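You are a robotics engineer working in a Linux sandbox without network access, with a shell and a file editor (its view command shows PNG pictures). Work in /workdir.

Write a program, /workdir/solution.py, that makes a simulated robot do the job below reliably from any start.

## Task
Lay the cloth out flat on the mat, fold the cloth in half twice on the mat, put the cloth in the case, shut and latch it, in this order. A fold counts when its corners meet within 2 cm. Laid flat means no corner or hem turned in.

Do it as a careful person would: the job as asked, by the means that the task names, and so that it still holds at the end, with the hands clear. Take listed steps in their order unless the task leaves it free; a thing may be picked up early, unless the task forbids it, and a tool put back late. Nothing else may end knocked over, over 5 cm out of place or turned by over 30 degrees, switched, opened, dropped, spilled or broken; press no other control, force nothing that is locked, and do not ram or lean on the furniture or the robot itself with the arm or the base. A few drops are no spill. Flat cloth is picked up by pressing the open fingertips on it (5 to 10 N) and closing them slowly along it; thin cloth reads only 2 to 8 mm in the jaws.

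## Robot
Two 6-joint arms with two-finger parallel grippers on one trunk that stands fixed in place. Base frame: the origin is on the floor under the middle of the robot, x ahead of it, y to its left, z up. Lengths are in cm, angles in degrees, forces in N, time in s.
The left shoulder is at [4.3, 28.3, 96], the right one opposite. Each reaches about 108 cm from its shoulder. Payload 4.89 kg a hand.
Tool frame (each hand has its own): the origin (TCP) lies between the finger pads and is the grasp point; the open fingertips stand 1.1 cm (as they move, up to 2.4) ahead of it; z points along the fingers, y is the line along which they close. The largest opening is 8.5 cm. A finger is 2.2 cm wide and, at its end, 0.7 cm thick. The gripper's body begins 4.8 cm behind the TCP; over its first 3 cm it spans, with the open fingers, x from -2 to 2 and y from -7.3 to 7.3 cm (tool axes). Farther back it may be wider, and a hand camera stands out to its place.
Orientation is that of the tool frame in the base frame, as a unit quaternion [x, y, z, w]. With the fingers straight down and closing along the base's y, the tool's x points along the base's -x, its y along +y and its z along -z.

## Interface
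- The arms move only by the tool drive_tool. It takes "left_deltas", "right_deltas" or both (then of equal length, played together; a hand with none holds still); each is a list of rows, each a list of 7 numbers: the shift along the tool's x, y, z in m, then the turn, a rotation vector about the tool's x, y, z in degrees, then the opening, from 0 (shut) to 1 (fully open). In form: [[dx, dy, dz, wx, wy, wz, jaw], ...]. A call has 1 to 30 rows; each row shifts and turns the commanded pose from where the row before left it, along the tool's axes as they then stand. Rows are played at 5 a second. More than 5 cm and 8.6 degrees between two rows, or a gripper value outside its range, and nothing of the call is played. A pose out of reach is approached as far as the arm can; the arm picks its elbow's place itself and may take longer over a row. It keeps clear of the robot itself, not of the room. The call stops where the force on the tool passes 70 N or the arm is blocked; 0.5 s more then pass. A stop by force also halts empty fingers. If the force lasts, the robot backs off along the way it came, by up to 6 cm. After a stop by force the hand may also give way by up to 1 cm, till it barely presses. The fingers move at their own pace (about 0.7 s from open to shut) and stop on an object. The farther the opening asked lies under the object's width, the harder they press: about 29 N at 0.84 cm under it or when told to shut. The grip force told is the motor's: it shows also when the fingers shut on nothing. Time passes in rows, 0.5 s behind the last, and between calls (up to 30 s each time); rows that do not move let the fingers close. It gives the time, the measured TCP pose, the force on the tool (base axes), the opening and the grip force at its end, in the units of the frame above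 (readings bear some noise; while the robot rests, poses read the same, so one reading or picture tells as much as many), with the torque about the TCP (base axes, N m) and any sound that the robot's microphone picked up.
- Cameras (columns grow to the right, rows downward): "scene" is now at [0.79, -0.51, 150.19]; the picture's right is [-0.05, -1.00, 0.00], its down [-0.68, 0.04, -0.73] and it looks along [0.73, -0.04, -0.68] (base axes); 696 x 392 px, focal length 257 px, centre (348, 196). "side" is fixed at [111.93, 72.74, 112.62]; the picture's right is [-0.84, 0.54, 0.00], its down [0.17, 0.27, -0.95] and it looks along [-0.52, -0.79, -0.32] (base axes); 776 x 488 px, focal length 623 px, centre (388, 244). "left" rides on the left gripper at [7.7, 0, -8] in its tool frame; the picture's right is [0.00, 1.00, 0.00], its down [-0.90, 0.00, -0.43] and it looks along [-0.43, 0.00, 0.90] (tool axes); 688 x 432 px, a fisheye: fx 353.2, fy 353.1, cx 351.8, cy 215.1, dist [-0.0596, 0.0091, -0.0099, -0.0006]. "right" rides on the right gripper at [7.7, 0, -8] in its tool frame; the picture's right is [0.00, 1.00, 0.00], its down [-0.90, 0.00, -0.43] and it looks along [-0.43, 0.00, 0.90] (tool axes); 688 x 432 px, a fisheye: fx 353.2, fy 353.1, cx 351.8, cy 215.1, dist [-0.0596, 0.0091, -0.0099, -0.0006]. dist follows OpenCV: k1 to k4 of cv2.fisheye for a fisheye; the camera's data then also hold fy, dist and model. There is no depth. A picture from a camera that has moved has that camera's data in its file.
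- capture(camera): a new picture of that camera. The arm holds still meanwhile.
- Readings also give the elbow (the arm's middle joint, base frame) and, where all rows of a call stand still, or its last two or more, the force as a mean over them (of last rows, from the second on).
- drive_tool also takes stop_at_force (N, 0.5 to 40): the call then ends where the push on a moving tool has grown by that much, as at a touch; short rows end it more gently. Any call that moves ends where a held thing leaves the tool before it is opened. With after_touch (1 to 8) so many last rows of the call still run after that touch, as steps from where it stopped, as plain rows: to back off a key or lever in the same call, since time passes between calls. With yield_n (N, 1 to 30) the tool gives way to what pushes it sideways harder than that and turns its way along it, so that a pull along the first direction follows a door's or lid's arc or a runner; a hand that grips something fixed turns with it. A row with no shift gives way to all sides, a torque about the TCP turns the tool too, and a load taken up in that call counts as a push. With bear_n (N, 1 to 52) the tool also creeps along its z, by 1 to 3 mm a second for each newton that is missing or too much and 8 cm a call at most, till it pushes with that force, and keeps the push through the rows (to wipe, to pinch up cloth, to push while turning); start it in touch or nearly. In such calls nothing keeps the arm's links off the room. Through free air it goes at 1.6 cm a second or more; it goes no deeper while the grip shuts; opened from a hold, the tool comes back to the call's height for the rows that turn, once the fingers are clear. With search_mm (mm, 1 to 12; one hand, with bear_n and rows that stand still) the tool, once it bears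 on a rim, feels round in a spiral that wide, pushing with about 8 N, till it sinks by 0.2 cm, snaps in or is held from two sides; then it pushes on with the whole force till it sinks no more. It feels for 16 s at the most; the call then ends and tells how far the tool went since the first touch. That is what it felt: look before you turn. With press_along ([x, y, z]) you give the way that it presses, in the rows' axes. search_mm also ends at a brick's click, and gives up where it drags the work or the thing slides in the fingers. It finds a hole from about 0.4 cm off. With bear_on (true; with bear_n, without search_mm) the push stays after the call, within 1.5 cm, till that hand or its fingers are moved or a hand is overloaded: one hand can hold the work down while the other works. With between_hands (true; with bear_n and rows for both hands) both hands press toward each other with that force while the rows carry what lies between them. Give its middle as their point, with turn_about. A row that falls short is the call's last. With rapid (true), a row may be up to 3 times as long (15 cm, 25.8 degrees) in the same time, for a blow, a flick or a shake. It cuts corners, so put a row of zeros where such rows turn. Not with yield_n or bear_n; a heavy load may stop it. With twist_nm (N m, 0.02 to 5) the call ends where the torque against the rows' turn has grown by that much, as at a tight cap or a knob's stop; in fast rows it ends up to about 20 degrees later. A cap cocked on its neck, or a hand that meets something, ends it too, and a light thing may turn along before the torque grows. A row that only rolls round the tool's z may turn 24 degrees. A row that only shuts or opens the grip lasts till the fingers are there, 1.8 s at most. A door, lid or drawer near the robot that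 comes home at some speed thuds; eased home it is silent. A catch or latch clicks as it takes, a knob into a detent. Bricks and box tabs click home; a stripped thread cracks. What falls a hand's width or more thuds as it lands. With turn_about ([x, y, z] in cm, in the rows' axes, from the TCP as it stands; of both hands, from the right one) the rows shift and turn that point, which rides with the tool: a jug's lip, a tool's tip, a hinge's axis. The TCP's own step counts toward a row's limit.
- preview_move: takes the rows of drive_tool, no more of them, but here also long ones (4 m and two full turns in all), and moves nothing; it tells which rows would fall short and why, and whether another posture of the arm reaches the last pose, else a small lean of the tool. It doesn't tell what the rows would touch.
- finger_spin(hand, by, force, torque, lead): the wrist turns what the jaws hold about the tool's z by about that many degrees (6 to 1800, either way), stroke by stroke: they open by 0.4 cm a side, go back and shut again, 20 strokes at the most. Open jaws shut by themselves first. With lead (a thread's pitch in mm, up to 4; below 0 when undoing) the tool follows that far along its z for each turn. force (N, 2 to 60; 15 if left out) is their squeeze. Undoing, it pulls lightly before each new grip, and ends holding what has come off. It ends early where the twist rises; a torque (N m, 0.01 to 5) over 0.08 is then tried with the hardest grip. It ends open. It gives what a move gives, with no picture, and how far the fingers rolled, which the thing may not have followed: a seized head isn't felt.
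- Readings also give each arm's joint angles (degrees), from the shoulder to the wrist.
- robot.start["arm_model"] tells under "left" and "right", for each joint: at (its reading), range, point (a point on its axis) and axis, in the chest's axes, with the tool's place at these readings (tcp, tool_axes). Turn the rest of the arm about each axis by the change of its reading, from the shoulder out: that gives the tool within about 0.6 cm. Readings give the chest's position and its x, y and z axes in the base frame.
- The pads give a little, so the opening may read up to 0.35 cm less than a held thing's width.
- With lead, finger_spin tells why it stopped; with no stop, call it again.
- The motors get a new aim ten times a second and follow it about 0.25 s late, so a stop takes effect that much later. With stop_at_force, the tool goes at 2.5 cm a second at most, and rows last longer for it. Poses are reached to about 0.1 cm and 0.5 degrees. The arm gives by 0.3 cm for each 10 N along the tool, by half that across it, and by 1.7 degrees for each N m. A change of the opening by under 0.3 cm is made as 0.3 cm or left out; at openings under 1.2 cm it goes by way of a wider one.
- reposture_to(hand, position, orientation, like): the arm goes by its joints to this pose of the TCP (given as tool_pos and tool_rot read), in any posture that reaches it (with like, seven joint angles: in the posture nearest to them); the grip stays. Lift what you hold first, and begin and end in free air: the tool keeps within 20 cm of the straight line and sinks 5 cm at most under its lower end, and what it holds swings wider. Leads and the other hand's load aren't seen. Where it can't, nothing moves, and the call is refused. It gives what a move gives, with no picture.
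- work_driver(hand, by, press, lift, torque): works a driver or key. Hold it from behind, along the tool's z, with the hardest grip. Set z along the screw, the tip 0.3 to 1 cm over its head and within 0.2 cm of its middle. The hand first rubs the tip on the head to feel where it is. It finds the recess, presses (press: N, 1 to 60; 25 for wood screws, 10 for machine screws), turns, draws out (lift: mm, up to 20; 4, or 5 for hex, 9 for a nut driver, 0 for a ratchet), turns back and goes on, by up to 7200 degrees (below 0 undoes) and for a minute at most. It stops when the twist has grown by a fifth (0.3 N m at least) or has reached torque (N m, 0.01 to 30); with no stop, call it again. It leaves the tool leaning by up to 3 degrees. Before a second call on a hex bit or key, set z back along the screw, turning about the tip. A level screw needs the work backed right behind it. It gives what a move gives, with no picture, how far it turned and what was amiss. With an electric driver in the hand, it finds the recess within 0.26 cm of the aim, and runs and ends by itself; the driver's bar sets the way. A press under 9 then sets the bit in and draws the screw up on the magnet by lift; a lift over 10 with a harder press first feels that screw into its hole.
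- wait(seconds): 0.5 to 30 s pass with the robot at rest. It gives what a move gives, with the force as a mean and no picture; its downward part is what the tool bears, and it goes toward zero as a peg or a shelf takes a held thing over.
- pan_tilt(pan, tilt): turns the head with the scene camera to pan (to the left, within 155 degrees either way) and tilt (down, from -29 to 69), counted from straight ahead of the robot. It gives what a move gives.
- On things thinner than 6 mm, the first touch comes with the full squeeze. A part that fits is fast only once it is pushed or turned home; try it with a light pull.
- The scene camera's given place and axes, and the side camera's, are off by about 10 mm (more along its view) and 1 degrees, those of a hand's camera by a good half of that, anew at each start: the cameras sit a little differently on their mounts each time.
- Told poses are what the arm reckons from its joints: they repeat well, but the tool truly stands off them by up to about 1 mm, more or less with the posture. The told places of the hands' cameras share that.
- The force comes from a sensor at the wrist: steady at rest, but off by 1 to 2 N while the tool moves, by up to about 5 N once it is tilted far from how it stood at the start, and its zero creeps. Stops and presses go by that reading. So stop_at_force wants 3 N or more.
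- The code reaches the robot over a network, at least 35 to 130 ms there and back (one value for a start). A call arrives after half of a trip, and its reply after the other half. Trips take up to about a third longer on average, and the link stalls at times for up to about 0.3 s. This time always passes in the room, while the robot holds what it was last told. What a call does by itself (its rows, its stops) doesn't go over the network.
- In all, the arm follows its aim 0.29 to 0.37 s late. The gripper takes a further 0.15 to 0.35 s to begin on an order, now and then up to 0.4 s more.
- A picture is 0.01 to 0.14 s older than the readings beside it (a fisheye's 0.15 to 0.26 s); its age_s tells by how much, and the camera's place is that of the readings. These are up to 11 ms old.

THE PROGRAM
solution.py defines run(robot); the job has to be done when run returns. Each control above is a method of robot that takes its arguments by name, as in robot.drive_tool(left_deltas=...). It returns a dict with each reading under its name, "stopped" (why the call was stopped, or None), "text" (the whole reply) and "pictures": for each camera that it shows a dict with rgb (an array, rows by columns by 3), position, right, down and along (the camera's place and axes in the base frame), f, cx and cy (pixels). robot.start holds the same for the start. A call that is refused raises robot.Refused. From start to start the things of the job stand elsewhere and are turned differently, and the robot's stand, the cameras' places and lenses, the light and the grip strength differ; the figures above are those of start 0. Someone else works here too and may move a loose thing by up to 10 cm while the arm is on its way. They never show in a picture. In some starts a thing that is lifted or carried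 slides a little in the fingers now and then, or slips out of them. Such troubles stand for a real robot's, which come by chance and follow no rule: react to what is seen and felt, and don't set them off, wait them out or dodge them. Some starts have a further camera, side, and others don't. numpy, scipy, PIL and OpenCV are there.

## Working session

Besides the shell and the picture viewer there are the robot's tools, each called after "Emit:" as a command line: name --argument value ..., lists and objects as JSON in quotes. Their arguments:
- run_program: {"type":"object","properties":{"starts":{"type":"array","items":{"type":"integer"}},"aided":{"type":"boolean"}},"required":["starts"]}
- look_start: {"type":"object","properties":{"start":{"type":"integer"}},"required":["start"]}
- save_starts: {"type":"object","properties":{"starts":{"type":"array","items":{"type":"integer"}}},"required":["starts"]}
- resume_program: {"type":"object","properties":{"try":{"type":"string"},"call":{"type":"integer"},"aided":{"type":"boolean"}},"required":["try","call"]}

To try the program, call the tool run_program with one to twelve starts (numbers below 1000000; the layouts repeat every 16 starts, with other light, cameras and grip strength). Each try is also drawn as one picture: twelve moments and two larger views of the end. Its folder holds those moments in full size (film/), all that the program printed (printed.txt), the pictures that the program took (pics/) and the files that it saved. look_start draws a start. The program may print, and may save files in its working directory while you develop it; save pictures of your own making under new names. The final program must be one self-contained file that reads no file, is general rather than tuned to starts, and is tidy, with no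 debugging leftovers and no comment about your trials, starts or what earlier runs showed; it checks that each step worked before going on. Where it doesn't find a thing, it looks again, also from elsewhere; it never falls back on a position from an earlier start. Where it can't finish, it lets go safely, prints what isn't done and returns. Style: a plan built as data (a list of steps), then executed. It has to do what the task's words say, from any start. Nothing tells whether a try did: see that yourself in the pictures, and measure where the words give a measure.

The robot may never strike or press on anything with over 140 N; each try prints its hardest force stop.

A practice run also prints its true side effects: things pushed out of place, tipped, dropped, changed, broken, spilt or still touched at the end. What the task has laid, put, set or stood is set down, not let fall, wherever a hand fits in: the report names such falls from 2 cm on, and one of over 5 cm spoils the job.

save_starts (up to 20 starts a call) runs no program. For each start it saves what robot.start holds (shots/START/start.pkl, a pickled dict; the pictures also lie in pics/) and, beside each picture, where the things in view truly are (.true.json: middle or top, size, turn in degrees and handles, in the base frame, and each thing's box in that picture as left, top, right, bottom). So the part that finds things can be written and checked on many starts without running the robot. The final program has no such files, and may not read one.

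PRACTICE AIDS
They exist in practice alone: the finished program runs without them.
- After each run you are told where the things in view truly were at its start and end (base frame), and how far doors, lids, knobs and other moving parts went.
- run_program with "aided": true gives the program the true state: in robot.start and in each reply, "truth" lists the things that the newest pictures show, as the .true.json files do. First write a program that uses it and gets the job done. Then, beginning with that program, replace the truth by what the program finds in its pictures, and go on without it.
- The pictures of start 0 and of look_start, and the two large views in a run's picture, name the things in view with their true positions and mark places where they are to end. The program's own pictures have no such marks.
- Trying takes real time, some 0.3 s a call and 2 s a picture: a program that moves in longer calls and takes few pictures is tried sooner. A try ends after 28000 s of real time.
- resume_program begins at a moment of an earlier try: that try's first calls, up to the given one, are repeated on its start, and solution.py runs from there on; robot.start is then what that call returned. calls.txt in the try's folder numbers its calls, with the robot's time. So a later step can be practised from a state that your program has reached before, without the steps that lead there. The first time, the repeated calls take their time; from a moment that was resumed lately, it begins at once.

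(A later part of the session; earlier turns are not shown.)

```bash
cd /workdir/dev; cat p3_vision.py p4_survey.py
```

```text
# ---------------------------------------------------------------- pictures

UNSEEN, OTHER_THING, TABLE, MAT, YELLOW, TEAL = range(6)


def chroma(rgb):
    """Red and blue against green as log ratios, and the brightness."""
    light = cv2.GaussianBlur(np.asarray(rgb, np.float32), (0, 0), 0.8) + 6
    ratios = np.log(light[..., ::2] / light[..., 1:2])
    return ratios, light.max(axis=2)


def colour_cast(view):
    """How a camera tints the brown table top."""
    ratios, brightness = chroma(view.picture["rgb"])
    top = Grid((92, 0), (56, 100), 1.0)
    samples = view.from_above(top, TABLE_GUESS, ratios)[view.from_above(top, TABLE_GUESS, brightness) > 35]
    samples = samples[(samples[:, 1] > -0.6) & (samples[:, 0] - samples[:, 1] > 0.1) & (samples[:, 0] > -0.1)]
    if len(samples) < 300:
        return None
    centre = np.median(samples, axis=0)
    for _ in range(3):
        gaps = np.linalg.norm(samples - centre, axis=1)
        centre = np.median(samples[gaps <= np.median(gaps)], axis=0)
    return centre - (0.19, -0.23)


def classify(rgb, cast):
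    ratios, brightness = chroma(rgb)
    red, blue = np.moveaxis(ratios - cast, 2, 0)
    kinds = np.full(red.shape, OTHER_THING, np.uint8)
    lit = brightness > 28
    kinds[lit & (red - blue > 0.18) & (red > 0.06)] = TABLE
    kinds[lit & (blue - red > 0.12) & (blue > 0.06)] = MAT
    kinds[lit & (red < -0.42) & (blue < 0.14)] = TEAL
    kinds[lit & (blue < -0.45) & (red > -0.15) & (red < 0.1 - 0.45 * blue)] = YELLOW
    kinds[(kinds == TABLE) & ~thick(kinds == TABLE, 3)] = OTHER_THING    # streaks of sheen on the cloth
    return kinds


def grown(mask, cells):
    disc = cv2.getStructuringElement(cv2.MORPH_ELLIPSE, (2 * cells + 1,) * 2)
    return cv2.dilate(mask.astype(np.uint8), disc) > 0


def thick(mask, cells):
    """The mask without its thin streaks."""
    return grown(~grown(~mask, cells), cells)


def largest_patch(mask):
    count, labels, stats, _ = cv2.connectedComponentsWithStats(mask.astype(np.uint8))
    if count < 2:
        return np.zeros(mask.shape, bool)
    return labels == 1 + np.argmax(stats[1:, cv2.CC_STAT_AREA])


def outline(mask):
    """The outer boundary of the largest patch, as (row, column) pairs."""
    contours, _ = cv2.findContours(mask.astype(np.uint8), cv2.RETR_EXTERNAL, cv2.CHAIN_APPROX_NONE)
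    if not contours:
        return np.zeros((0, 2), int)
    return max(contours, key=cv2.contourArea)[:, 0, ::-1]


class Grid:
    """A window of square cells on the table; rows run along x and columns along y."""

    def __init__(self, centre, size, cell):
        self.cell = cell
        self.origin = np.asarray(centre[:2]) - np.asarray(size) / 2
        shape = np.round(np.broadcast_to(size, 2) / cell).astype(int)
        self.points = self.place(np.moveaxis(np.indices(shape), 0, 2))

    def place(self, cells):
        return self.origin + np.asarray(cells) * self.cell

    def at_level(self, z):
        return np.dstack([self.points, np.full(self.points.shape[:2], z)])


class DrapedGrid(Grid):
    """A grid that droops over the table's near edge as the cloth does."""

    RADIUS = 1.6

    def __init__(self, job, centre, size, cell):
        super().__init__(centre, size, cell)
        over = np.maximum(job.brink - job.mat.local(self.points)[..., 0], 0)
        bend = np.minimum(over / self.RADIUS, np.pi / 2)
        back, down = over - self.RADIUS * np.sin(bend), over + self.RADIUS * (1 - np.cos(bend) - bend)
        self.droop = np.dstack([back[..., None] * heading(job.mat.yaw), -down])

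    def at_level(self, z):
        return super().at_level(z) + self.droop


class View:
    """A picture, with the kind of thing in each pixel and the camera's corrected place."""

    def __init__(self, camera, picture, tool_axes=None):
        self.camera, self.picture, self.tool_axes = camera, picture, tool_axes
        self.kinds = None
        self.focal = np.array([picture["f"], picture.get("fy", picture["f"])])
        self.middle = np.array([picture["cx"], picture["cy"]])
        self.fisheye = np.array(picture["dist"]) if picture.get("model") == "fisheye" else None
        self.mount(np.zeros(6))

    def mount(self, error):
        """Correct for a hand camera's shift and turn on its mount."""
        self.position = np.array(self.picture["position"], float)
        self.axes = np.column_stack([self.picture[name] for name in ("right", "down", "along")])
        if self.tool_axes is not None:
            self.position += self.tool_axes @ error[:3]
            self.axes = self.axes @ Rotation.from_rotvec(error[3:], degrees=True).as_matrix()

    def pixels(self, points):
        local = (points - self.position) @ self.axes
        radius = np.maximum(np.linalg.norm(local[..., :2], axis=-1), 1e-9)
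        angle = np.minimum(np.arctan2(radius, local[..., 2]), 1.25)
        if self.fisheye is None:
            reach = np.tan(angle)
        else:
            reach = angle * np.polyval([*self.fisheye[::-1], 1], angle ** 2)
        return self.middle + self.focal * local[..., :2] * (reach / radius)[..., None]

    def rays(self, pixels):
        flat = (np.asarray(pixels, float) - self.middle) / self.focal
        if self.fisheye is not None:
            flat = cv2.fisheye.undistortPoints(flat[None], np.eye(3), self.fisheye)[0]
        return np.column_stack([flat, np.ones(len(flat))]) @ self.axes.T

    def shadow(self, rays, z):
        """Where rays from the camera meet the level z."""
        return self.position[:2] + rays[:, :2] * ((z - self.position[2]) / rays[:, 2])[:, None]

    def from_above(self, grid, z, layer=None):
        """What the camera sees in each cell of a grid at level z."""
        where = self.pixels(grid.at_level(z)).astype(np.float32)
        return cv2.remap(self.kinds if layer is None else layer, where, None, cv2.INTER_NEAREST)


class Eyes:
    """The cameras, with what has been learnt of their tint and their mounts."""

    def __init__(self, robot, hands):
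        self.robot, self.hands = robot, hands
        self.cast = {}
        self.error = {camera: np.zeros(6) for camera in (*HANDS, "scene")}

    def look(self, *cameras):
        self.hands.wait()
        views = []
        for camera in cameras:
            picture = self.robot.capture(camera=camera)["pictures"][camera]
            view = View(camera, picture, self.hands.frame(camera)[1] if camera in HANDS else None)
            view.mount(self.error[camera])
            if self.cast.get(camera) is None:
                self.cast[camera] = colour_cast(view)
            view.kinds = classify(picture["rgb"], 0 if self.cast[camera] is None else self.cast[camera])
            DBG.view(view)  #DBG
            views.append(view)
        return views


# ---------------------------------------------------------------- the mat

MAT_THICKNESS = 0.2


@dataclass
class Mat:
    centre: np.ndarray
    yaw: float
    size: np.ndarray
    z: float

    def local(self, points):
        ahead = heading(self.yaw)
        return (points - self.centre) @ np.column_stack([ahead, across(ahead)])

    def place(self, x, y):
        ahead = heading(self.yaw)
        return self.centre + x * ahead + y * across(ahead)

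    def overhang(self, points):
        return (np.abs(self.local(points)) - self.size / 2).max(axis=-1)


def spot_mat(view):
    """The mat's rough place in the head camera's picture, or None."""
    grid = Grid((88, 0), (70, 160), 0.5)
    blue = view.from_above(grid, TABLE_GUESS) == MAT
    blue = largest_patch(cv2.morphologyEx(blue.astype(np.uint8), cv2.MORPH_OPEN, np.ones((5, 5))))
    if blue.sum() * grid.cell ** 2 < 350:
        return None
    centre, size, yaw = cv2.minAreaRect(grid.points[blue].astype(np.float32))
    return Mat(np.array(centre), wrap(yaw, 90), np.full(2, max(size)), TABLE_GUESS)


def mat_edge_pixels(view, mat):
    """Pixels on the boundary between the mat and the bare table."""
    ratios, _ = chroma(view.picture["rgb"])
    blueness = ratios[..., 1] - ratios[..., 0]
    is_mat, is_table = view.kinds == MAT, view.kinds == TABLE
    if not is_mat.any() or not is_table.any():
        return np.zeros((0, 2))
    level = (np.median(blueness[is_mat]) + np.median(blueness[is_table])) / 2
    bluer = blueness > level
    solid = [~grown(~mask, 2) for mask in (is_mat, is_table, view.kinds == OTHER_THING)]
    edge = bluer & grown(~bluer, 1) & grown(solid[0], 5) & grown(solid[1], 6)
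    edge &= ~grown(solid[2] | (view.kinds >= YELLOW), 6)
    pixels = np.argwhere(edge)[::3, ::-1].astype(float)
    if len(pixels):
        pixels = pixels[np.abs(mat.overhang(view.shadow(view.rays(pixels), mat.z))) < 6]
    return pixels


def calibrate(views, mat):
    """Fit the mat and both hand cameras' mount errors to the mat's edges in many views."""
    edges = [(view, mat_edge_pixels(view, mat)) for view in views]
    edges = [(view, pixels) for view, pixels in edges if len(pixels) > 30]
    if any(sum(view.camera == hand for view, _ in edges) < 3 for hand in HANDS):
        raise Trouble("the mat's edges do not show in enough pictures")

    def unpack(values):
        return Mat(values[:2], values[2], values[3:5], mat.z), dict(zip(HANDS, values[5:].reshape(2, 6)))

    def misfit(values):
        fitted, errors = unpack(values)
        gaps = [0.3 * values[5:]]
        for view, pixels in edges:
            view.mount(errors[view.camera])
            gaps.append(fitted.overhang(view.shadow(view.rays(pixels), mat.z)))
        return np.concatenate(gaps)

    values = np.concatenate([mat.centre, [mat.yaw], mat.size, np.zeros(12)])
    for scale in (1.0, 0.15):
        fit = least_squares(misfit, values, loss="cauchy", f_scale=scale, max_nfev=25)
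        values = fit.x
    DBG.log("calib", np.round(values, 2), "med", np.round(np.median(np.abs(fit.fun)), 3), [len(p) for _, p in edges])  #DBG
    if np.median(np.abs(fit.fun)) > 0.2:
        raise Trouble("the pictures of the mat do not agree")
    return unpack(values)


def find_brink(views, mat):
    """Where the table ends toward the robot, as an x in the mat's axes."""
    xs = -mat.size[0] / 2 - np.arange(1, 20, 0.1)
    lines = np.array([[np.append(mat.place(x, y), mat.z - MAT_THICKNESS) for x in xs] for y in range(-25, 26)])
    ends = []
    for view in views:
        for kinds in cv2.remap(view.kinds, view.pixels(lines).astype(np.float32), None, cv2.INTER_NEAREST):
            end = np.argmax(kinds != TABLE)
            if end > 0 and (kinds[end:end + 20] == OTHER_THING).all():
                ends.append(xs[end])
    agreeing = np.abs(np.subtract.outer(ends, ends)) < 0.4
    DBG.log("brink", np.percentile(ends or [0], [10, 30, 50, 70, 90]), len(ends), agreeing.sum(axis=1).max(initial=0))  #DBG
    if agreeing.sum(axis=1).max(initial=0) < 25:
        raise Trouble("the table's edge does not show")
    return float(np.median(np.array(ends)[agreeing[agreeing.sum(axis=1).argmax()]]))


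# ---------------------------------------------------------------- the case

CASE_HALF = 9.3                # half the outer width of the square box
CASE_HEIGHT = 5.8
HINGE_BACK = 9.5               # hinge axis behind the box's middle
LID_LENGTH = 18.9
LID_OPEN = 112.0
LATCH_FRONT = 9.9              # latch pivot ahead of the box's middle
LATCH_HEIGHT = 3.8
LATCH_LENGTH = 2.5


@dataclass
class Case:
    centre: np.ndarray
    yaw: float                 # the way that its latch faces
    z: float
    lid: float = LID_OPEN

    def place(self, front, left=0.0, up=0.0):
        ahead = heading(self.yaw)
        return np.append(self.centre + front * ahead + left * across(ahead), self.z + up)

    def on_lid(self, out, left=0.0, above=0.0, angle=None):
        """A point so far out from the hinge and so far off the lid's outer face."""
        c, s = heading(self.lid if angle is None else angle)
        return self.place(out * c - above * s - HINGE_BACK, left, CASE_HEIGHT + out * s + above * c)

    def box_corners(self):
        return np.array([self.place(a * CASE_HALF, b * CASE_HALF, up)
                         for a in (-1, 1) for b in (-1, 1) for up in (0, CASE_HEIGHT)])

    def lid_corners(self, ceiling):
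        """The corners of as much of the lid as lies under a given level."""
        length = min(LID_LENGTH, (ceiling - self.z - CASE_HEIGHT) / max(heading(self.lid)[1], 0.01))
        return np.array([self.on_lid(out, side * CASE_HALF, above)
                         for out in (0, length) for side in (-1, 1) for above in (0, 0.25)])

    def lid_surface(self):
        """Points all over the lid, to keep the arm clear of."""
        return np.array([self.on_lid(out, left) for out in np.linspace(0, LID_LENGTH + 1, 9)
                         for left in np.linspace(-CASE_HALF, CASE_HALF, 9)])


def case_outline(view):
    """Rays to the case's outline, but for the stretches where something hides it."""
    teal = largest_patch(cv2.morphologyEx((view.kinds == TEAL).astype(np.uint8), cv2.MORPH_CLOSE, np.ones((7, 7))))
    cells = outline(teal)[::3]
    dark = np.asarray(view.picture["rgb"]).max(axis=2) < 62
    hidden = (view.kinds == YELLOW) | ~grown(~(dark & (view.kinds == OTHER_THING)), 2)
    hidden[[0, -1]] = hidden[:, [0, -1]] = True
    cells = cells[~grown(hidden, 7)[tuple(cells.T)]]
    rays = view.rays(cells[:, ::-1]) if len(cells) > 20 else np.zeros((0, 3))
    return rays[rays[:, 2] < -0.3 * np.linalg.norm(rays, axis=1)]


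def case_misfit(case, outlines):
    """How far each point of the seen outlines lies from the outline that this case would have."""
    gaps = []
    for view, rays in outlines:
        parts = case.box_corners(), case.lid_corners(view.position[2] - 1)
        points = view.shadow(rays, case.z)
        gap = np.min([outside_hull(points, view.shadow(part - view.position, case.z)) for part in parts], axis=0)
        gaps.append(gap * rays[:, 2] / np.linalg.norm(rays, axis=1))
    return np.concatenate(gaps)


def fit_case(views, guesses, free_lid=False):
    """The case whose outline suits the views best, and the share of outline that it explains."""
    outlines = [(view, case_outline(view)) for view in views]
    outlines = [(view, rays) for view, rays in outlines if len(rays) > 20]
    if not outlines:
        return guesses[0], 0.0

    def refine(guess, scale):
        def unpack(values):
            return replace(guess, centre=values[:2], yaw=values[2], lid=values[3] if free_lid else guess.lid)

        start = [*guess.centre, guess.yaw] + [guess.lid] * free_lid
        fit = least_squares(lambda values: case_misfit(unpack(values), outlines), start, loss="cauchy",
                            f_scale=scale, max_nfev=15, x_scale=[1, 1, 4, 4][:len(start)])
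        return unpack(fit.x), float(np.mean(np.abs(fit.fun) < 0.5))

    return max((refine(refine(guess, 2.0)[0], 0.3) for guess in guesses), key=lambda result: result[1])


def spot_case(view, z):
    """The rough middle of the case in the head camera's picture, or None."""
    grid = Grid((88, 0), (70, 180), 0.5)
    teal = largest_patch(view.from_above(grid, z + CASE_HEIGHT / 2) == TEAL)
    if teal.sum() * grid.cell ** 2 < 80:
        return None
    points = grid.points[teal]
    span = np.linalg.norm(points - view.position[:2], axis=1)
    return points[span < span.min() + 22].mean(axis=0)


# ---------------------------------------------------------------- the job

class Job:
    """The robot and what it knows of the table."""

    def __init__(self, robot):
        self.robot = robot
        self.hands = Hands(robot)
        self.eyes = Eyes(robot, self.hands)
        self.mat = None
        self.brink = None      # the table's near edge, as an x in the mat's axes
        self.case = None
        self.home = None       # where the case belongs
        self.side = 27.0       # the cloth's side, measured anew once it lies flat
        self.shape = None      # the cloth as last seen, as long as it has not been touched
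        self.setbacks = 0
        self.retries = 0       # setbacks since a step last succeeded

    @property
    def safe_z(self):
        """A height at which the fingertips pass over the open lid."""
        return (self.mat.z if self.mat else TABLE_GUESS) + 29

    def raised(self, hand_pose):
        """The upright pose at the safe height over a lower one."""
        return hand_pose if hand_pose[2] >= self.safe_z else pose(hand_pose, self.safe_z, hand_pose[3])

    def rise(self, *hands):
        z = self.safe_z
        low = {hand: self.raised(self.hands.pose(hand)) for hand in hands if self.hands.pose(hand)[2] < z - 0.5}
        if low:
            self.hands.go(low)

    def travel(self, goals, openings=None):
        """Bring hands to their goals by way of the safe height."""
        routes = {hand: [self.raised(self.hands.pose(hand)), self.raised(goal), goal] for hand, goal in goals.items()}
        self.hands.go(routes, openings=openings)

    def rest_pose(self, hand):
        return pose((50, 47 * SIDE[hand]), self.safe_z + 6)

    def rest(self, *hands):
        away = [hand for hand in hands if distance(self.hands.pose(hand), self.rest_pose(hand)) > 2]
        if away:
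            self.travel({hand: self.rest_pose(hand) for hand in away})

    def view_pose(self, point, height, yaw=0.0, lean=0.0):
        """A pose from which a point on the table shows in the part of the picture free of fingers."""
        back = (height + 10) * np.tan(np.radians(13 + lean)) - 7.7
        return pose(point - back * heading(yaw), self.mat.z + height, yaw, lean * heading(yaw))


def head_views(job):
    """Pictures of the head camera, each in another direction."""
    for pan, tilt in ((0, 42), (-20, 45), (20, 45), (0, 55)):
        job.robot.pan_tilt(pan=pan, tilt=tilt)
        yield job.eyes.look("scene")[0]


def survey_mat(job):
    """Find the mat, feel its height and calibrate the hand cameras on it."""
    hands = job.hands
    job.rest(*HANDS)
    hands.set_opening(dict.fromkeys(HANDS, 0))
    hands.wait(1)
    hands.empty = {hand: hands.width(hand) for hand in HANDS}
    hands.set_opening(dict.fromkeys(HANDS, FULL_OPENING))
    job.mat = next(filter(None, map(spot_mat, head_views(job))), None)
    if job.mat is None:
        raise Trouble("the mat is nowhere to be seen")
    views = []
    for hand in HANDS:
        for height, yaw, lean in ((40, 0, 0), (33, -75, 12), (30, 45, -5), (29, -25, 25)):
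            job.travel({hand: job.view_pose(job.mat.centre, height, yaw * SIDE[hand], lean)})
            views += job.eyes.look(hand)
        job.rest(hand)

    grid = Grid(job.mat.centre, 24, 0.5)
    bare = views[0].from_above(grid, job.mat.z) == MAT
    room = np.minimum(cv2.distanceTransform(bare.astype(np.uint8), cv2.DIST_L2, 3) * grid.cell, 6)
    room -= 0.1 * np.linalg.norm(grid.points - job.mat.place(-10, 8), axis=2)
    spot = grid.place(np.unravel_index(np.argmax(room), room.shape))
    job.travel({"left": pose(spot, job.mat.z + 3)}, {"left": 1.5})
    if not hands.touch({"left": shifted(hands.pose("left"), z=-7)}):
        raise Trouble("the mat was not felt")
    job.mat.z = hands.pose("left")[2]
    job.travel({"left": job.rest_pose("left")}, {"left": FULL_OPENING})
    job.mat, errors = calibrate(views, job.mat)
    job.eyes.error.update(errors)


def survey_brink(job):
    """Find the table's near edge, over which a hem can be taken by its faces."""
    near = job.mat.place(-job.mat.size[0] / 2, 0)
    job.travel({hand: job.view_pose(near + (0, 13 * SIDE[hand]), 30) for hand in HANDS},
               dict.fromkeys(HANDS, FULL_OPENING))
    job.brink = find_brink(job.eyes.look(*HANDS), job.mat)


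def find_case(job, free_lid=False):
    """Look at the case from two sides with the right hand's camera; search anew if it has gone."""
    def look_near(point):
        views = []
        for sideways, yaw in ((9, -25), (-7, 20)):
            job.travel({"right": job.view_pose(point + (0, sideways), 44, yaw, 4)},
                       None if "right" in job.hands.busy() else {"right": FULL_OPENING})
            views += job.eyes.look("right")
        return views

    def places():
        if job.case:
            yield job.case.centre
        job.rest(*(hand for hand in HANDS if hand not in job.hands.busy()))
        for view in head_views(job):
            yield spot_case(view, job.mat.z)

    for point in places():
        if point is None:
            continue
        views = look_near(point)
        case, share = fit_case(views, [job.case], free_lid) if job.case else (None, 0)
        if share < 0.7:
            lids = (LID_OPEN, 50, 0) if free_lid else (LID_OPEN,)
            guesses = [Case(point, yaw, job.mat.z - 0.1, lid) for yaw in range(0, 360, 45) for lid in lids]
            case, share = fit_case(views, guesses, free_lid)
        DBG.log("case", case, round(share, 2), "TRUE", DBG.truth.get("case"), DBG.truth.get("case lid", {}).get("now"))  #DBG
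        if share > 0.6:
            job.case = case
            return views
    raise Trouble("the case is nowhere to be seen")
```

```bash
cd /workdir/dev; cat p5_shape.py p6_grips.py
```

```text
# ---------------------------------------------------------------- the cloth as it is seen

BLUNT = 0.9                    # a corner that falls so far short of its sides' crossing is turned in


class Shape:
    """The cloth's silhouette at one level, as all given views agree on it."""

    def __init__(self, job, views, grid, z=None):
        self.grid, self.views = grid, views
        z = z or job.mat.z + 0.2
        kinds = np.array([view.from_above(grid, z) for view in views])
        for view, layer in zip(views, kinds):
            latch = job.case.place(LATCH_FRONT + 1.2, 0, LATCH_HEIGHT + 0.6)
            near = np.linalg.norm(grid.points - view.shadow(latch[None] - view.position, z), axis=2) < 3.8
            layer[near & (layer == YELLOW)] = UNSEEN
        kinds[(kinds == TABLE) & (job.mat.overhang(grid.points) < -1)] = OTHER_THING
        bare = ((kinds == TABLE) | (kinds == MAT)).any(axis=0)
        yellow = (kinds == YELLOW).any(axis=0) & ~bare
        streak = int(np.ceil(0.4 / grid.cell))
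        self.mask = largest_patch(~thick(~yellow, streak) & ~bare)
        self.hidden = thick(~bare & ~self.mask, streak)
        self.contour = grid.place(outline(self.mask))
        self.points = grid.points[self.mask]
        self.area = len(self.points) * grid.cell ** 2

    @property
    def middle(self):
        return self.points.mean(axis=0)

    def inward(self, point, radius=4.0):
        """From a point of the outline into the cloth."""
        return unit(self.points[np.linalg.norm(self.points - point, axis=1) < radius].mean(axis=0) - point)

    def angles(self, radius):
        """The angle that the cloth fills round each point of the outline."""
        cells = int(round(radius / self.grid.cell))
        disc = cv2.getStructuringElement(cv2.MORPH_ELLIPSE, (2 * cells + 1,) * 2).astype(np.float32)
        filled = cv2.filter2D((self.hidden | self.mask).astype(np.float32), -1, disc / disc.sum())
        return 360 * filled[tuple(outline(self.mask).T)]

    def tips(self):
        """The outline's jutting points, the sharpest first."""
        if not self.area:
            return []
        score = self.angles(1.5) + self.angles(4.5)
        tips = []
        for index in np.argsort(score):
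            if score[index] < 300 and all(distance(self.contour[index], tip) > 4 for tip in tips):
                tips.append(self.contour[index])
        return tips

    def tip_near(self, point, within):
        """The jutting point that is nearest to a given one, or None."""
        tips = [tip for tip in self.tips() if distance(tip, point) < within]
        return min(tips, key=lambda tip: distance(tip, point), default=None)

    def edge_near(self, point, inward):
        """Where a finger that passes the point on its way inward meets the cloth."""
        offsets = self.points - point
        depths = offsets[np.abs(offsets @ across(inward)) < 1.1] @ inward
        depths = depths[np.abs(depths) < 4]
        if not len(depths) or depths.min() < -3.8:
            raise Trouble("the cloth is no longer where it was")
        return point + depths.min() * inward

    def box(self):
        """The corners of the smallest rectangle round the cloth: near left, far left, far right, near right."""
        centre, size, yaw = cv2.minAreaRect(self.contour.astype(np.float32))
        ahead = heading(wrap(yaw, 90))
        axes = np.array([ahead, across(ahead)])
        half = np.abs((self.contour - centre) @ axes.T).max(axis=0)
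        return centre + np.array([(-1, 1), (1, 1), (1, -1), (-1, -1)]) * half @ axes

    def quad(self):
        """The points of the outline that reach farthest into the corners of its box."""
        box = self.box()
        diagonals = [unit(box[i] - box[i - 1]) + unit(box[i] - box[i - 3]) for i in range(4)]
        return np.array([self.contour[np.argmax(self.contour @ way)] for way in diagonals])

    def corners(self):
        """Where straight lines along the four sides cross, in the order of the box."""
        box = self.box()
        lines = []
        for start, end in zip(box, np.roll(box, -1, axis=0)):
            along, length = unit(end - start), distance(start, end)
            way, out = (self.contour - start) @ along, (self.contour - start) @ across(along)
            own = (np.abs(way / length - 0.5) < 0.38) & (out > -4)
            slope, offset = np.polyfit(way[own], out[own], 1) if own.sum() > 5 else (0, 0)
            normal = across(along) - slope * along
            lines.append([*normal, normal @ start + offset])
        pairs = np.stack([lines, np.roll(lines, 1, axis=0)], axis=1)
        return np.linalg.solve(pairs[..., :2], pairs[..., 2:])[..., 0]

    def gaps(self, points):
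        """How far each of the points is from the outline."""
        return np.array([np.linalg.norm(self.contour - point, axis=1).min() for point in points])


def side_lengths(corners):
    """The lengths of the left, far, right and near sides."""
    return np.linalg.norm(corners - np.roll(corners, -1, axis=0), axis=1)


def look_at_cloth(job, point, hands=HANDS):
    """The cloth's shape, seen from two sides by the hands that are free."""
    views = []
    spots = {hand: [point + (-2, 13 * SIDE[hand])] for hand in hands}
    if len(hands) == 1:
        spots[hands[0]].append(point + (-4, 1 * SIDE[hands[0]]))
    for turn in range(3 - len(hands)):
        job.travel({hand: job.hands.arm[hand].drawn_in(job.view_pose(spots[hand][turn], 36)) for hand in hands},
                   dict.fromkeys(hands, FULL_OPENING))
        views += job.eyes.look(*hands)
    shape = Shape(job, views, Grid(point, (60, 76), 0.15))
    if shape.area < 50:
        raise Trouble("the cloth is not where it was")
    DBG.cloth("look"); DBG.log("area", round(shape.area))  #DBG
    DBG.top("look", Grid(shape.middle, 40, 0.12), job.mat.z, views, shape.tips(), [])  #DBG
    return shape


def current_shape(job):
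    """The cloth's shape as last seen or, if that is out of date, found anew from the head camera on."""
    shape, job.shape = job.shape, None
    if shape:
        return shape
    job.rest(*HANDS)
    for view in head_views(job):
        rough = Shape(job, [view], Grid(job.mat.place(8, 0), (76, 130), 0.5))
        if rough.area > 40:
            return look_at_cloth(job, rough.middle, HANDS if abs(rough.middle[1]) < 25 else
                                 ["left" if rough.middle[1] > 0 else "right"])
    raise Trouble("the cloth is nowhere to be seen")


def lies_flat(job, shape, leniency):
    """Whether the silhouette is a whole square on the mat, with no corner or hem turned in."""
    corners = shape.corners()
    sides = side_lengths(corners)
    diagonals = np.linalg.norm(corners[:2] - corners[2:], axis=1)
    DBG.log("flat?", sides, diagonals, "gaps", shape.gaps(corners), "hem", np.abs(outside_hull(shape.contour, corners)).max().round(2), "over", job.mat.overhang(shape.contour).max().round(1))  #DBG
    return (sides.min() > 0.8 * job.side and np.ptp(sides) < 1.0 * leniency and np.ptp(diagonals) < 2.0
            and shape.gaps(corners).max() < BLUNT * min(leniency, 1.3)
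            and np.abs(outside_hull(shape.contour, corners)).max() < 0.7 * leniency
            and job.mat.overhang(shape.contour).max() < 0)


def corner_spread(job, shape, index):
    """How far apart the folded cloth's four corners are, which lie at the given corner of its silhouette.

    Layers that have shifted lengthen the sides that meet there, and blunt that corner.
    """
    corners = shape.corners()
    excess = side_lengths(corners) - job.side / 2
    DBG.log("folded?", excess, "gaps", shape.gaps(corners), "out", outside_hull(shape.contour, corners).max().round(2), "area", round(shape.area / job.side ** 2, 3))  #DBG
    if np.abs(excess).max() > 2.5 or outside_hull(shape.contour, corners).max() > 1.3:
        return np.inf
    spread = 0.5 + 0.5 * (excess[index] + excess[index - 1]) + 1.3 * shape.gaps(corners)[index]
    DBG.log("SPREAD", round(spread, 2), DBG.gaps())  #DBG
    return spread


# ---------------------------------------------------------------- taking hold of the cloth

PINCH_WIDTH = 4.3              # the jaws' opening at the start of a pinch
FIRM_HOLD = 0.14               # the least that the jaws read on a pinch that will hold
HEM_INSET = 2.2                # from a corner to the middle of the finger that takes its hem
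OVERHANG = 2.55                # how far a hem is drawn over the table's edge
BRINK_GAP = 0.5                # how far the fingertips stay off that edge


class Grip:
    """A pinch of the lying cloth: the fingertips press on it and meet at a point, closing along a way."""

    def __init__(self, job, hand, point, way, width=PINCH_WIDTH, facing=None):
        self.point, self.width, self.z = point, width, job.mat.z
        arm = job.hands.arm[hand]
        facing = -60 * SIDE[hand] if facing is None else facing
        options = []
        for yaw in wrap(bearing(way) + np.array([90, -90])):
            leant = arm.within_reach(pose(point, self.z - tip_retreat(width), yaw), heading(yaw))
            if np.linalg.norm(leant[4:]) < 35 and arm.can_roll(leant):
                options.append((abs(yaw - facing), yaw, leant[4:]))
        _, self.yaw, self.lean = min(options, key=lambda option: option[0], default=(None, None, None))

    def stance(self, opening):
        """The hand's pose while the jaws are so far open."""
        return pose(self.point, self.z - tip_retreat(opening), self.yaw, self.lean)


def look_closely(job, grips, size=20):
    """Bring the hands over their grips; give the silhouette that each one sees there."""
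    above = {hand: shifted(grip.stance(grip.width), z=10) for hand, grip in grips.items()}
    openings = dict.fromkeys(grips, 7.0)
    if all(distance(job.hands.pose(hand)[:2], above[hand][:2]) < 6 for hand in grips):
        job.hands.go(above, openings=openings)
    else:
        job.travel(above, openings)
    views = dict(zip(grips, job.eyes.look(*grips)))
    return {hand: Shape(job, [views[hand]], Grid(grips[hand].point, size, 0.1)) for hand in grips}


def close_grips(job, grips):
    """Press the fingertips down and close them slowly; tell whether all hands hold the cloth."""
    hands = job.hands
    first = {hand: grip.stance(grip.width) for hand, grip in grips.items()}
    hands.go({hand: [shifted(step, z=3.5), shifted(step, z=0.7)] for hand, step in first.items()},
             openings={hand: grip.width for hand, grip in grips.items()})
    press = {"bear_n": 10, "bear_on": True}
    hands.play({hand: [hands.pose(hand)] * 8 for hand in grips}, **press)
    DBG.log("  landed", [(np.round(hands.pose(k)[2] - first[k][2], 2), hands.reading[k + "_ft_torque"]) for k in grips])  #DBG
    shares = np.maximum(np.linspace(0.9, -0.3, 13), 0)
    tracks = {}
    for hand, grip in grips.items():
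        sunk = hands.pose(hand)[2] - first[hand][2]
        sway = 0.06 * heading(grip.yaw)    # a row that stood still would wait for the jaws
        tracks[hand] = [shifted(grip.stance(share * grip.width), *(row % 2 * sway), z=sunk)
                        for row, share in enumerate(shares)]
    hands.play(tracks, {hand: shares * grip.width for hand, grip in grips.items()}, **press)
    hands.trace({hand: [shifted(hands.pose(hand), z=1.5)] for hand in grips}, 6)
    DBG.log("GRIP", [(k, 0, g.width, np.round(g.point, 1), hands.width(k), hands.holds(k)) for k, g in grips.items()])  #DBG
    return all(hands.thickness(hand) > 0.1 for hand in grips)


def put_back(job, grips):
    """Undo grips: open the fingers the way they closed, and lift them off."""
    shares = np.linspace(0, 1, 7)
    for hand, grip in grips.items():
        job.hands.go({hand: shifted(grip.stance(0), z=0.4)}, 8)
        job.hands.play({hand: [shifted(grip.stance(share * grip.width), z=0.3) for share in shares]},
                       {hand: shares * grip.width}, bear_n=8)
        job.hands.go({hand: shifted(job.hands.pose(hand), z=5)})


def pinch_at(job, hand, tip, inward, turn=0):
    """A pinch at a tip, across it or (turned by 45 degrees) along one of its sides; None if out of reach."""
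    point = tip + 3.3 * heading(bearing(inward) - 0.42 * turn)
    grips = (Grip(job, hand, point, heading(bearing(inward) + 90 + turn + twist))
             for twist in (0, 25, -25, 50, -50))
    return next((grip for grip in grips if grip.yaw is not None), None)


def take_tip(job, hand, shape, tip, thickest=0.3):
    """Pinch up a jutting tip; try another way after a miss, a slight hold or one that is too thick."""
    hands = job.hands
    inward = shape.inward(tip)
    for turn, limit in zip((45, 0, -45, 45), (thickest, thickest, np.inf, np.inf)):
        grip = pinch_at(job, hand, tip, inward, turn)
        if grip:
            close = look_closely(job, {hand: grip})[hand]
            DBG.top("close", close.grid, job.mat.z, close.views, [tip] + close.tips(), [])  #DBG
            seen = close.tip_near(tip, 3.0)
            tip = close.edge_near(tip, inward) if seen is None else seen
            grip = pinch_at(job, hand, tip, inward, turn)
        if not grip:
            raise Trouble(f"the cloth is out of the {hand} hand's reach")
        DBG.log("TURN", turn)  #DBG
        close_grips(job, {hand: grip})
        if FIRM_HOLD < hands.thickness(hand) < limit:
            return
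        put_back(job, {hand: grip})
    raise Trouble("the fingers did not get hold of the cloth")


def slide_cloth(job, starts, goals):
    """Press both hands' shut fingers on the cloth, slide it over the table and lift them off."""
    hands, mat = job.hands, job.mat

    def stances(points, height):
        line = points["left"] - points["right"]
        return {hand: hem_pose(job, hand, point, height, 0, np.linalg.norm(line) + 4, -across(unit(line)))
                for hand, point in points.items()}

    job.travel(stances(starts, 4), dict.fromkeys(HANDS, 0))
    hands.go(stances(starts, 0.4), 10)
    hands.play({hand: [hands.pose(hand)] * 9 for hand in HANDS}, bear_n=7, bear_on=True)
    hands.trace({hand: [at_height(step, hands.pose(hand)[2])] for hand, step in stances(goals, 0).items()},
                6, bear_n=7, bear_on=True)
    hands.go({hand: shifted(hands.pose(hand), z=5) for hand in HANDS})


def hem_pose(job, hand, point, height, lean, span, inward=None, opening=0.0):
    """One of two hands on a hem; the closer they are, the more they slant apart."""
    inward = heading(job.mat.yaw) if inward is None else inward
    return edge_pose(np.append(point, job.mat.z + height), inward, -SIDE[hand] * across(inward), lean,
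                     np.interp(span, (9, 21), (16, 0)), opening)


def at_brink(job, places, *stations):
    """Routes of the hands before the table's edge, each at its y, through stations (gap, height, opening)."""
    span = np.ptp(list(places.values())) or np.inf
    return {hand: [hem_pose(job, hand, job.mat.place(job.brink - gap, y), height, 65, span, opening=opening)
                   for gap, height, opening in stations] for hand, y in places.items()}


def view_overhang(job, places, insets):
    """Look at a hem that droops over the table's edge; give the y and the overhang so far in from each end."""
    mat, ahead = job.mat, heading(job.mat.yaw)
    job.hands.go({hand: [at_height(job.hands.pose(hand), mat.z + 6), *route]
                  for hand, route in at_brink(job, places, (7, 2, 5)).items()}, 14, dict.fromkeys(places, 5.0))
    seen, overhangs = {}, {}
    for hand, view in zip(places, job.eyes.look(*places)):
        point, outward, inset = mat.place(job.brink, places[hand]), SIDE[hand] * across(ahead), insets[hand]
        close = Shape(job, [view], DrapedGrid(job, point, (16, 12 + 2 * inset), 0.1), mat.z - 0.1)
        DBG.top("brink", close.grid, mat.z - 0.1, [view], [point])  #DBG
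        hem = close.edge_near(point - 2 * ahead, ahead)
        end = close.edge_near(hem + 1.3 * ahead + inset * outward, -outward)
        x, seen[hand] = mat.local(close.edge_near(end - inset * outward - 1.3 * ahead, ahead))
        overhangs[hand] = job.brink - x
    DBG.cloth("at brink"); DBG.log("places", *[np.round(list(d.values()), 2) for d in (places, seen, overhangs)], "brink", mat.place(job.brink, 0))  #DBG
    return seen, overhangs


def grip_overhang(job, places, least=0.1, height=0.1):
    """Brush the drooping hem up with the lower fingers and take it by its faces; tell whether that worked."""
    hands = job.hands
    wide = dict.fromkeys(places, 6.8)
    hands.go(at_brink(job, places, (4, -4.0, 6.8), (0.35, -4.0, 6.8)), 12, wide)
    hands.go(at_brink(job, places, (0.35, -2.4, 6.8), (1.1, -0.8, 6.8), (BRINK_GAP, height - 0.3, 6.8)), 4)
    DBG.photo(job, list(places)[-1]); DBG.cloth("brushed")  #DBG
    openings = 6.8 * np.maximum(np.linspace(1, -0.25, 9), 0)
    hands.play(at_brink(job, places, *[(BRINK_GAP, height, opening) for opening in openings[:-1]]),
               dict.fromkeys(places, openings[1:]))
    DBG.log("FACE", [round(hands.thickness(h), 2) for h in places], [hands.pose(h)[:3] for h in places]); DBG.cloth("face")  #DBG
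    if all(least < hands.thickness(hand) < 0.55 for hand in places):
        hands.go(at_brink(job, places, (0, 2.5, 0)), 8)
        return True
    hands.go(at_brink(job, places, (BRINK_GAP, -0.6, 6.8), (2, -2.5, 6.8), (6, -2.5, 6.8)), 6, wide)
    return False


def take_hem(job, shape, ends, inset=HEM_INSET):
    """Slide the cloth till a hem droops over the table's edge, and take it by its faces, which leaves no crease."""
    mat, along = job.mat, unit(ends[0] - ends[1])
    inward = -across(along)
    starts = {hand: shape.edge_near(end - SIDE[hand] * inset * along, inward) + (OVERHANG + 1.1) * inward
              for hand, end in zip(HANDS, ends)}
    places = {hand: middle_line(job) + SIDE[hand] * (distance(*starts.values()) + 0.3) / 2 for hand in HANDS}
    slide_cloth(job, starts, {hand: mat.place(job.brink + 0.9, y) for hand, y in places.items()})
    for attempt in range(5):
        places, overhangs = view_overhang(job, places, dict.fromkeys(HANDS, inset))
        lacks = {hand: 0.75 * (OVERHANG - overhang) for hand, overhang in overhangs.items()}
        if max(map(abs, lacks.values())) < 0.36 + 0.1 * attempt:
            if grip_overhang(job, places):
                return
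            inset += 0.6
        else:
            slide_cloth(job, *({hand: mat.place(job.brink + 1.2 + max(way * lacks[hand], 0), y)
                                for hand, y in places.items()} for way in (1, -1)))
    raise Trouble("the fingers did not get hold of the hem")


def carry(job, routes, speed=15.0):
    """Move the cloth, and make sure that it is still held."""
    job.hands.go(routes, speed)
    if not all(map(job.hands.holds, routes)):
        raise Trouble("the cloth slipped out of the fingers")


def let_go(job, *hands):
    job.hands.set_opening(dict.fromkeys(hands, 3.0))
    job.hands.go({hand: shifted(job.hands.pose(hand), z=7) for hand in hands}, 10)


def slip_off(job, way, *hands):
    """Open the leaning hands a little and draw them off the laid edge, along a way."""
    job.hands.set_opening(dict.fromkeys(hands, 1.6))
    now = {hand: job.hands.pose(hand) for hand in hands}
    job.hands.go({hand: [shifted(step, *(4 * way), z=0.5), shifted(step, *(5 * way), z=5)]
                  for hand, step in now.items()}, 7)


def iron(job, edges, length):
    """Pin the cloth behind each edge with one fingertip, and stroke the edge flat with the other."""
    hands = job.hands
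    starts = {}
    for hand, (edge, inward) in edges.items():
        yaw = wrap(bearing(inward) + 90 + 30 * SIDE[hand], 180) - 30 * SIDE[hand]
        starts[hand] = hands.arm[hand].within_reach(pose(edge + length * inward, job.mat.z, yaw), heading(yaw))
    job.travel({hand: shifted(start, z=4) for hand, start in starts.items()}, dict.fromkeys(edges, 0))
    hands.go({hand: shifted(start, z=0.7) for hand, start in starts.items()}, 10)
    hands.play({hand: [hands.pose(hand)] * 6 for hand in edges}, bear_n=7)
    openings = np.minimum(np.arange(1, 9) / 7, 1) * (length - 0.3)
    hands.play({hand: [shifted(hands.pose(hand), *(-opening / 2 * inward), z=-tip_retreat(opening))
                       for opening in openings] for hand, (_, inward) in edges.items()},
               dict.fromkeys(edges, openings), bear_n=7)
    hands.go({hand: shifted(hands.pose(hand), z=5) for hand in edges})


def abreast(job, stations, span):
    """Routes for both hands side by side, through stations (x, y, height, lean) over the mat."""
    return {hand: [job.hands.arm[hand].within_reach(
        hem_pose(job, hand, job.mat.place(x, y + SIDE[hand] * span / 2), height, lean, span), heading(job.mat.yaw))
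        for x, y, height, lean in stations] for hand in HANDS}


def hang_abreast(job, station, span):
    """Lift the cloth by both hands and swing them side by side to a station."""
    now = {hand: job.hands.pose(hand) for hand in HANDS}
    goal = {hand: route[0] for hand, route in abreast(job, [station], span).items()}
    line = (now["left"] - now["right"])[:2]
    routes = {hand: [] for hand in HANDS}
    for share in np.linspace(0, 1, 6)[1:]:
        steps = {hand: now[hand] + share * (goal[hand] - now[hand]) for hand in HANDS}
        middle = (steps["left"] + steps["right"])[:2] / 2
        half = heading(bearing(line) + share * wrap(job.mat.yaw + 90 - bearing(line))) / 2
        half *= (1 - share) * np.linalg.norm(line) + share * span
        for hand, step in steps.items():
            z = now[hand][2] + min(2 * share, 1) * (goal[hand][2] - now[hand][2])
            routes[hand].append(pose(middle + SIDE[hand] * half, z, step[3], step[4:]))
    carry(job, routes, 14)


def pull_taut(job, longest):
    """Move the hands apart till the cloth between them is taut; give their span."""
    hands = job.hands
    pull = np.append(across(heading(job.mat.yaw)), np.zeros(4)) * (longest - hand_span(job)) / 2
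    hands.touch({hand: hands.pose(hand) + SIDE[hand] * pull for hand in HANDS}, 3.0, 1.3)
    DBG.log("STRETCHED", round(hand_span(job), 1), hands.width("left"), hands.width("right")); DBG.photo(job)  #DBG
    return hand_span(job) - 0.4


def middle_line(job):
    """The y in the mat's axes about which both hands reach well."""
    return float(np.clip(-job.mat.centre[1], -4, 12))


def hand_span(job):
    return distance(job.hands.pose("left")[:2], job.hands.pose("right")[:2])
```

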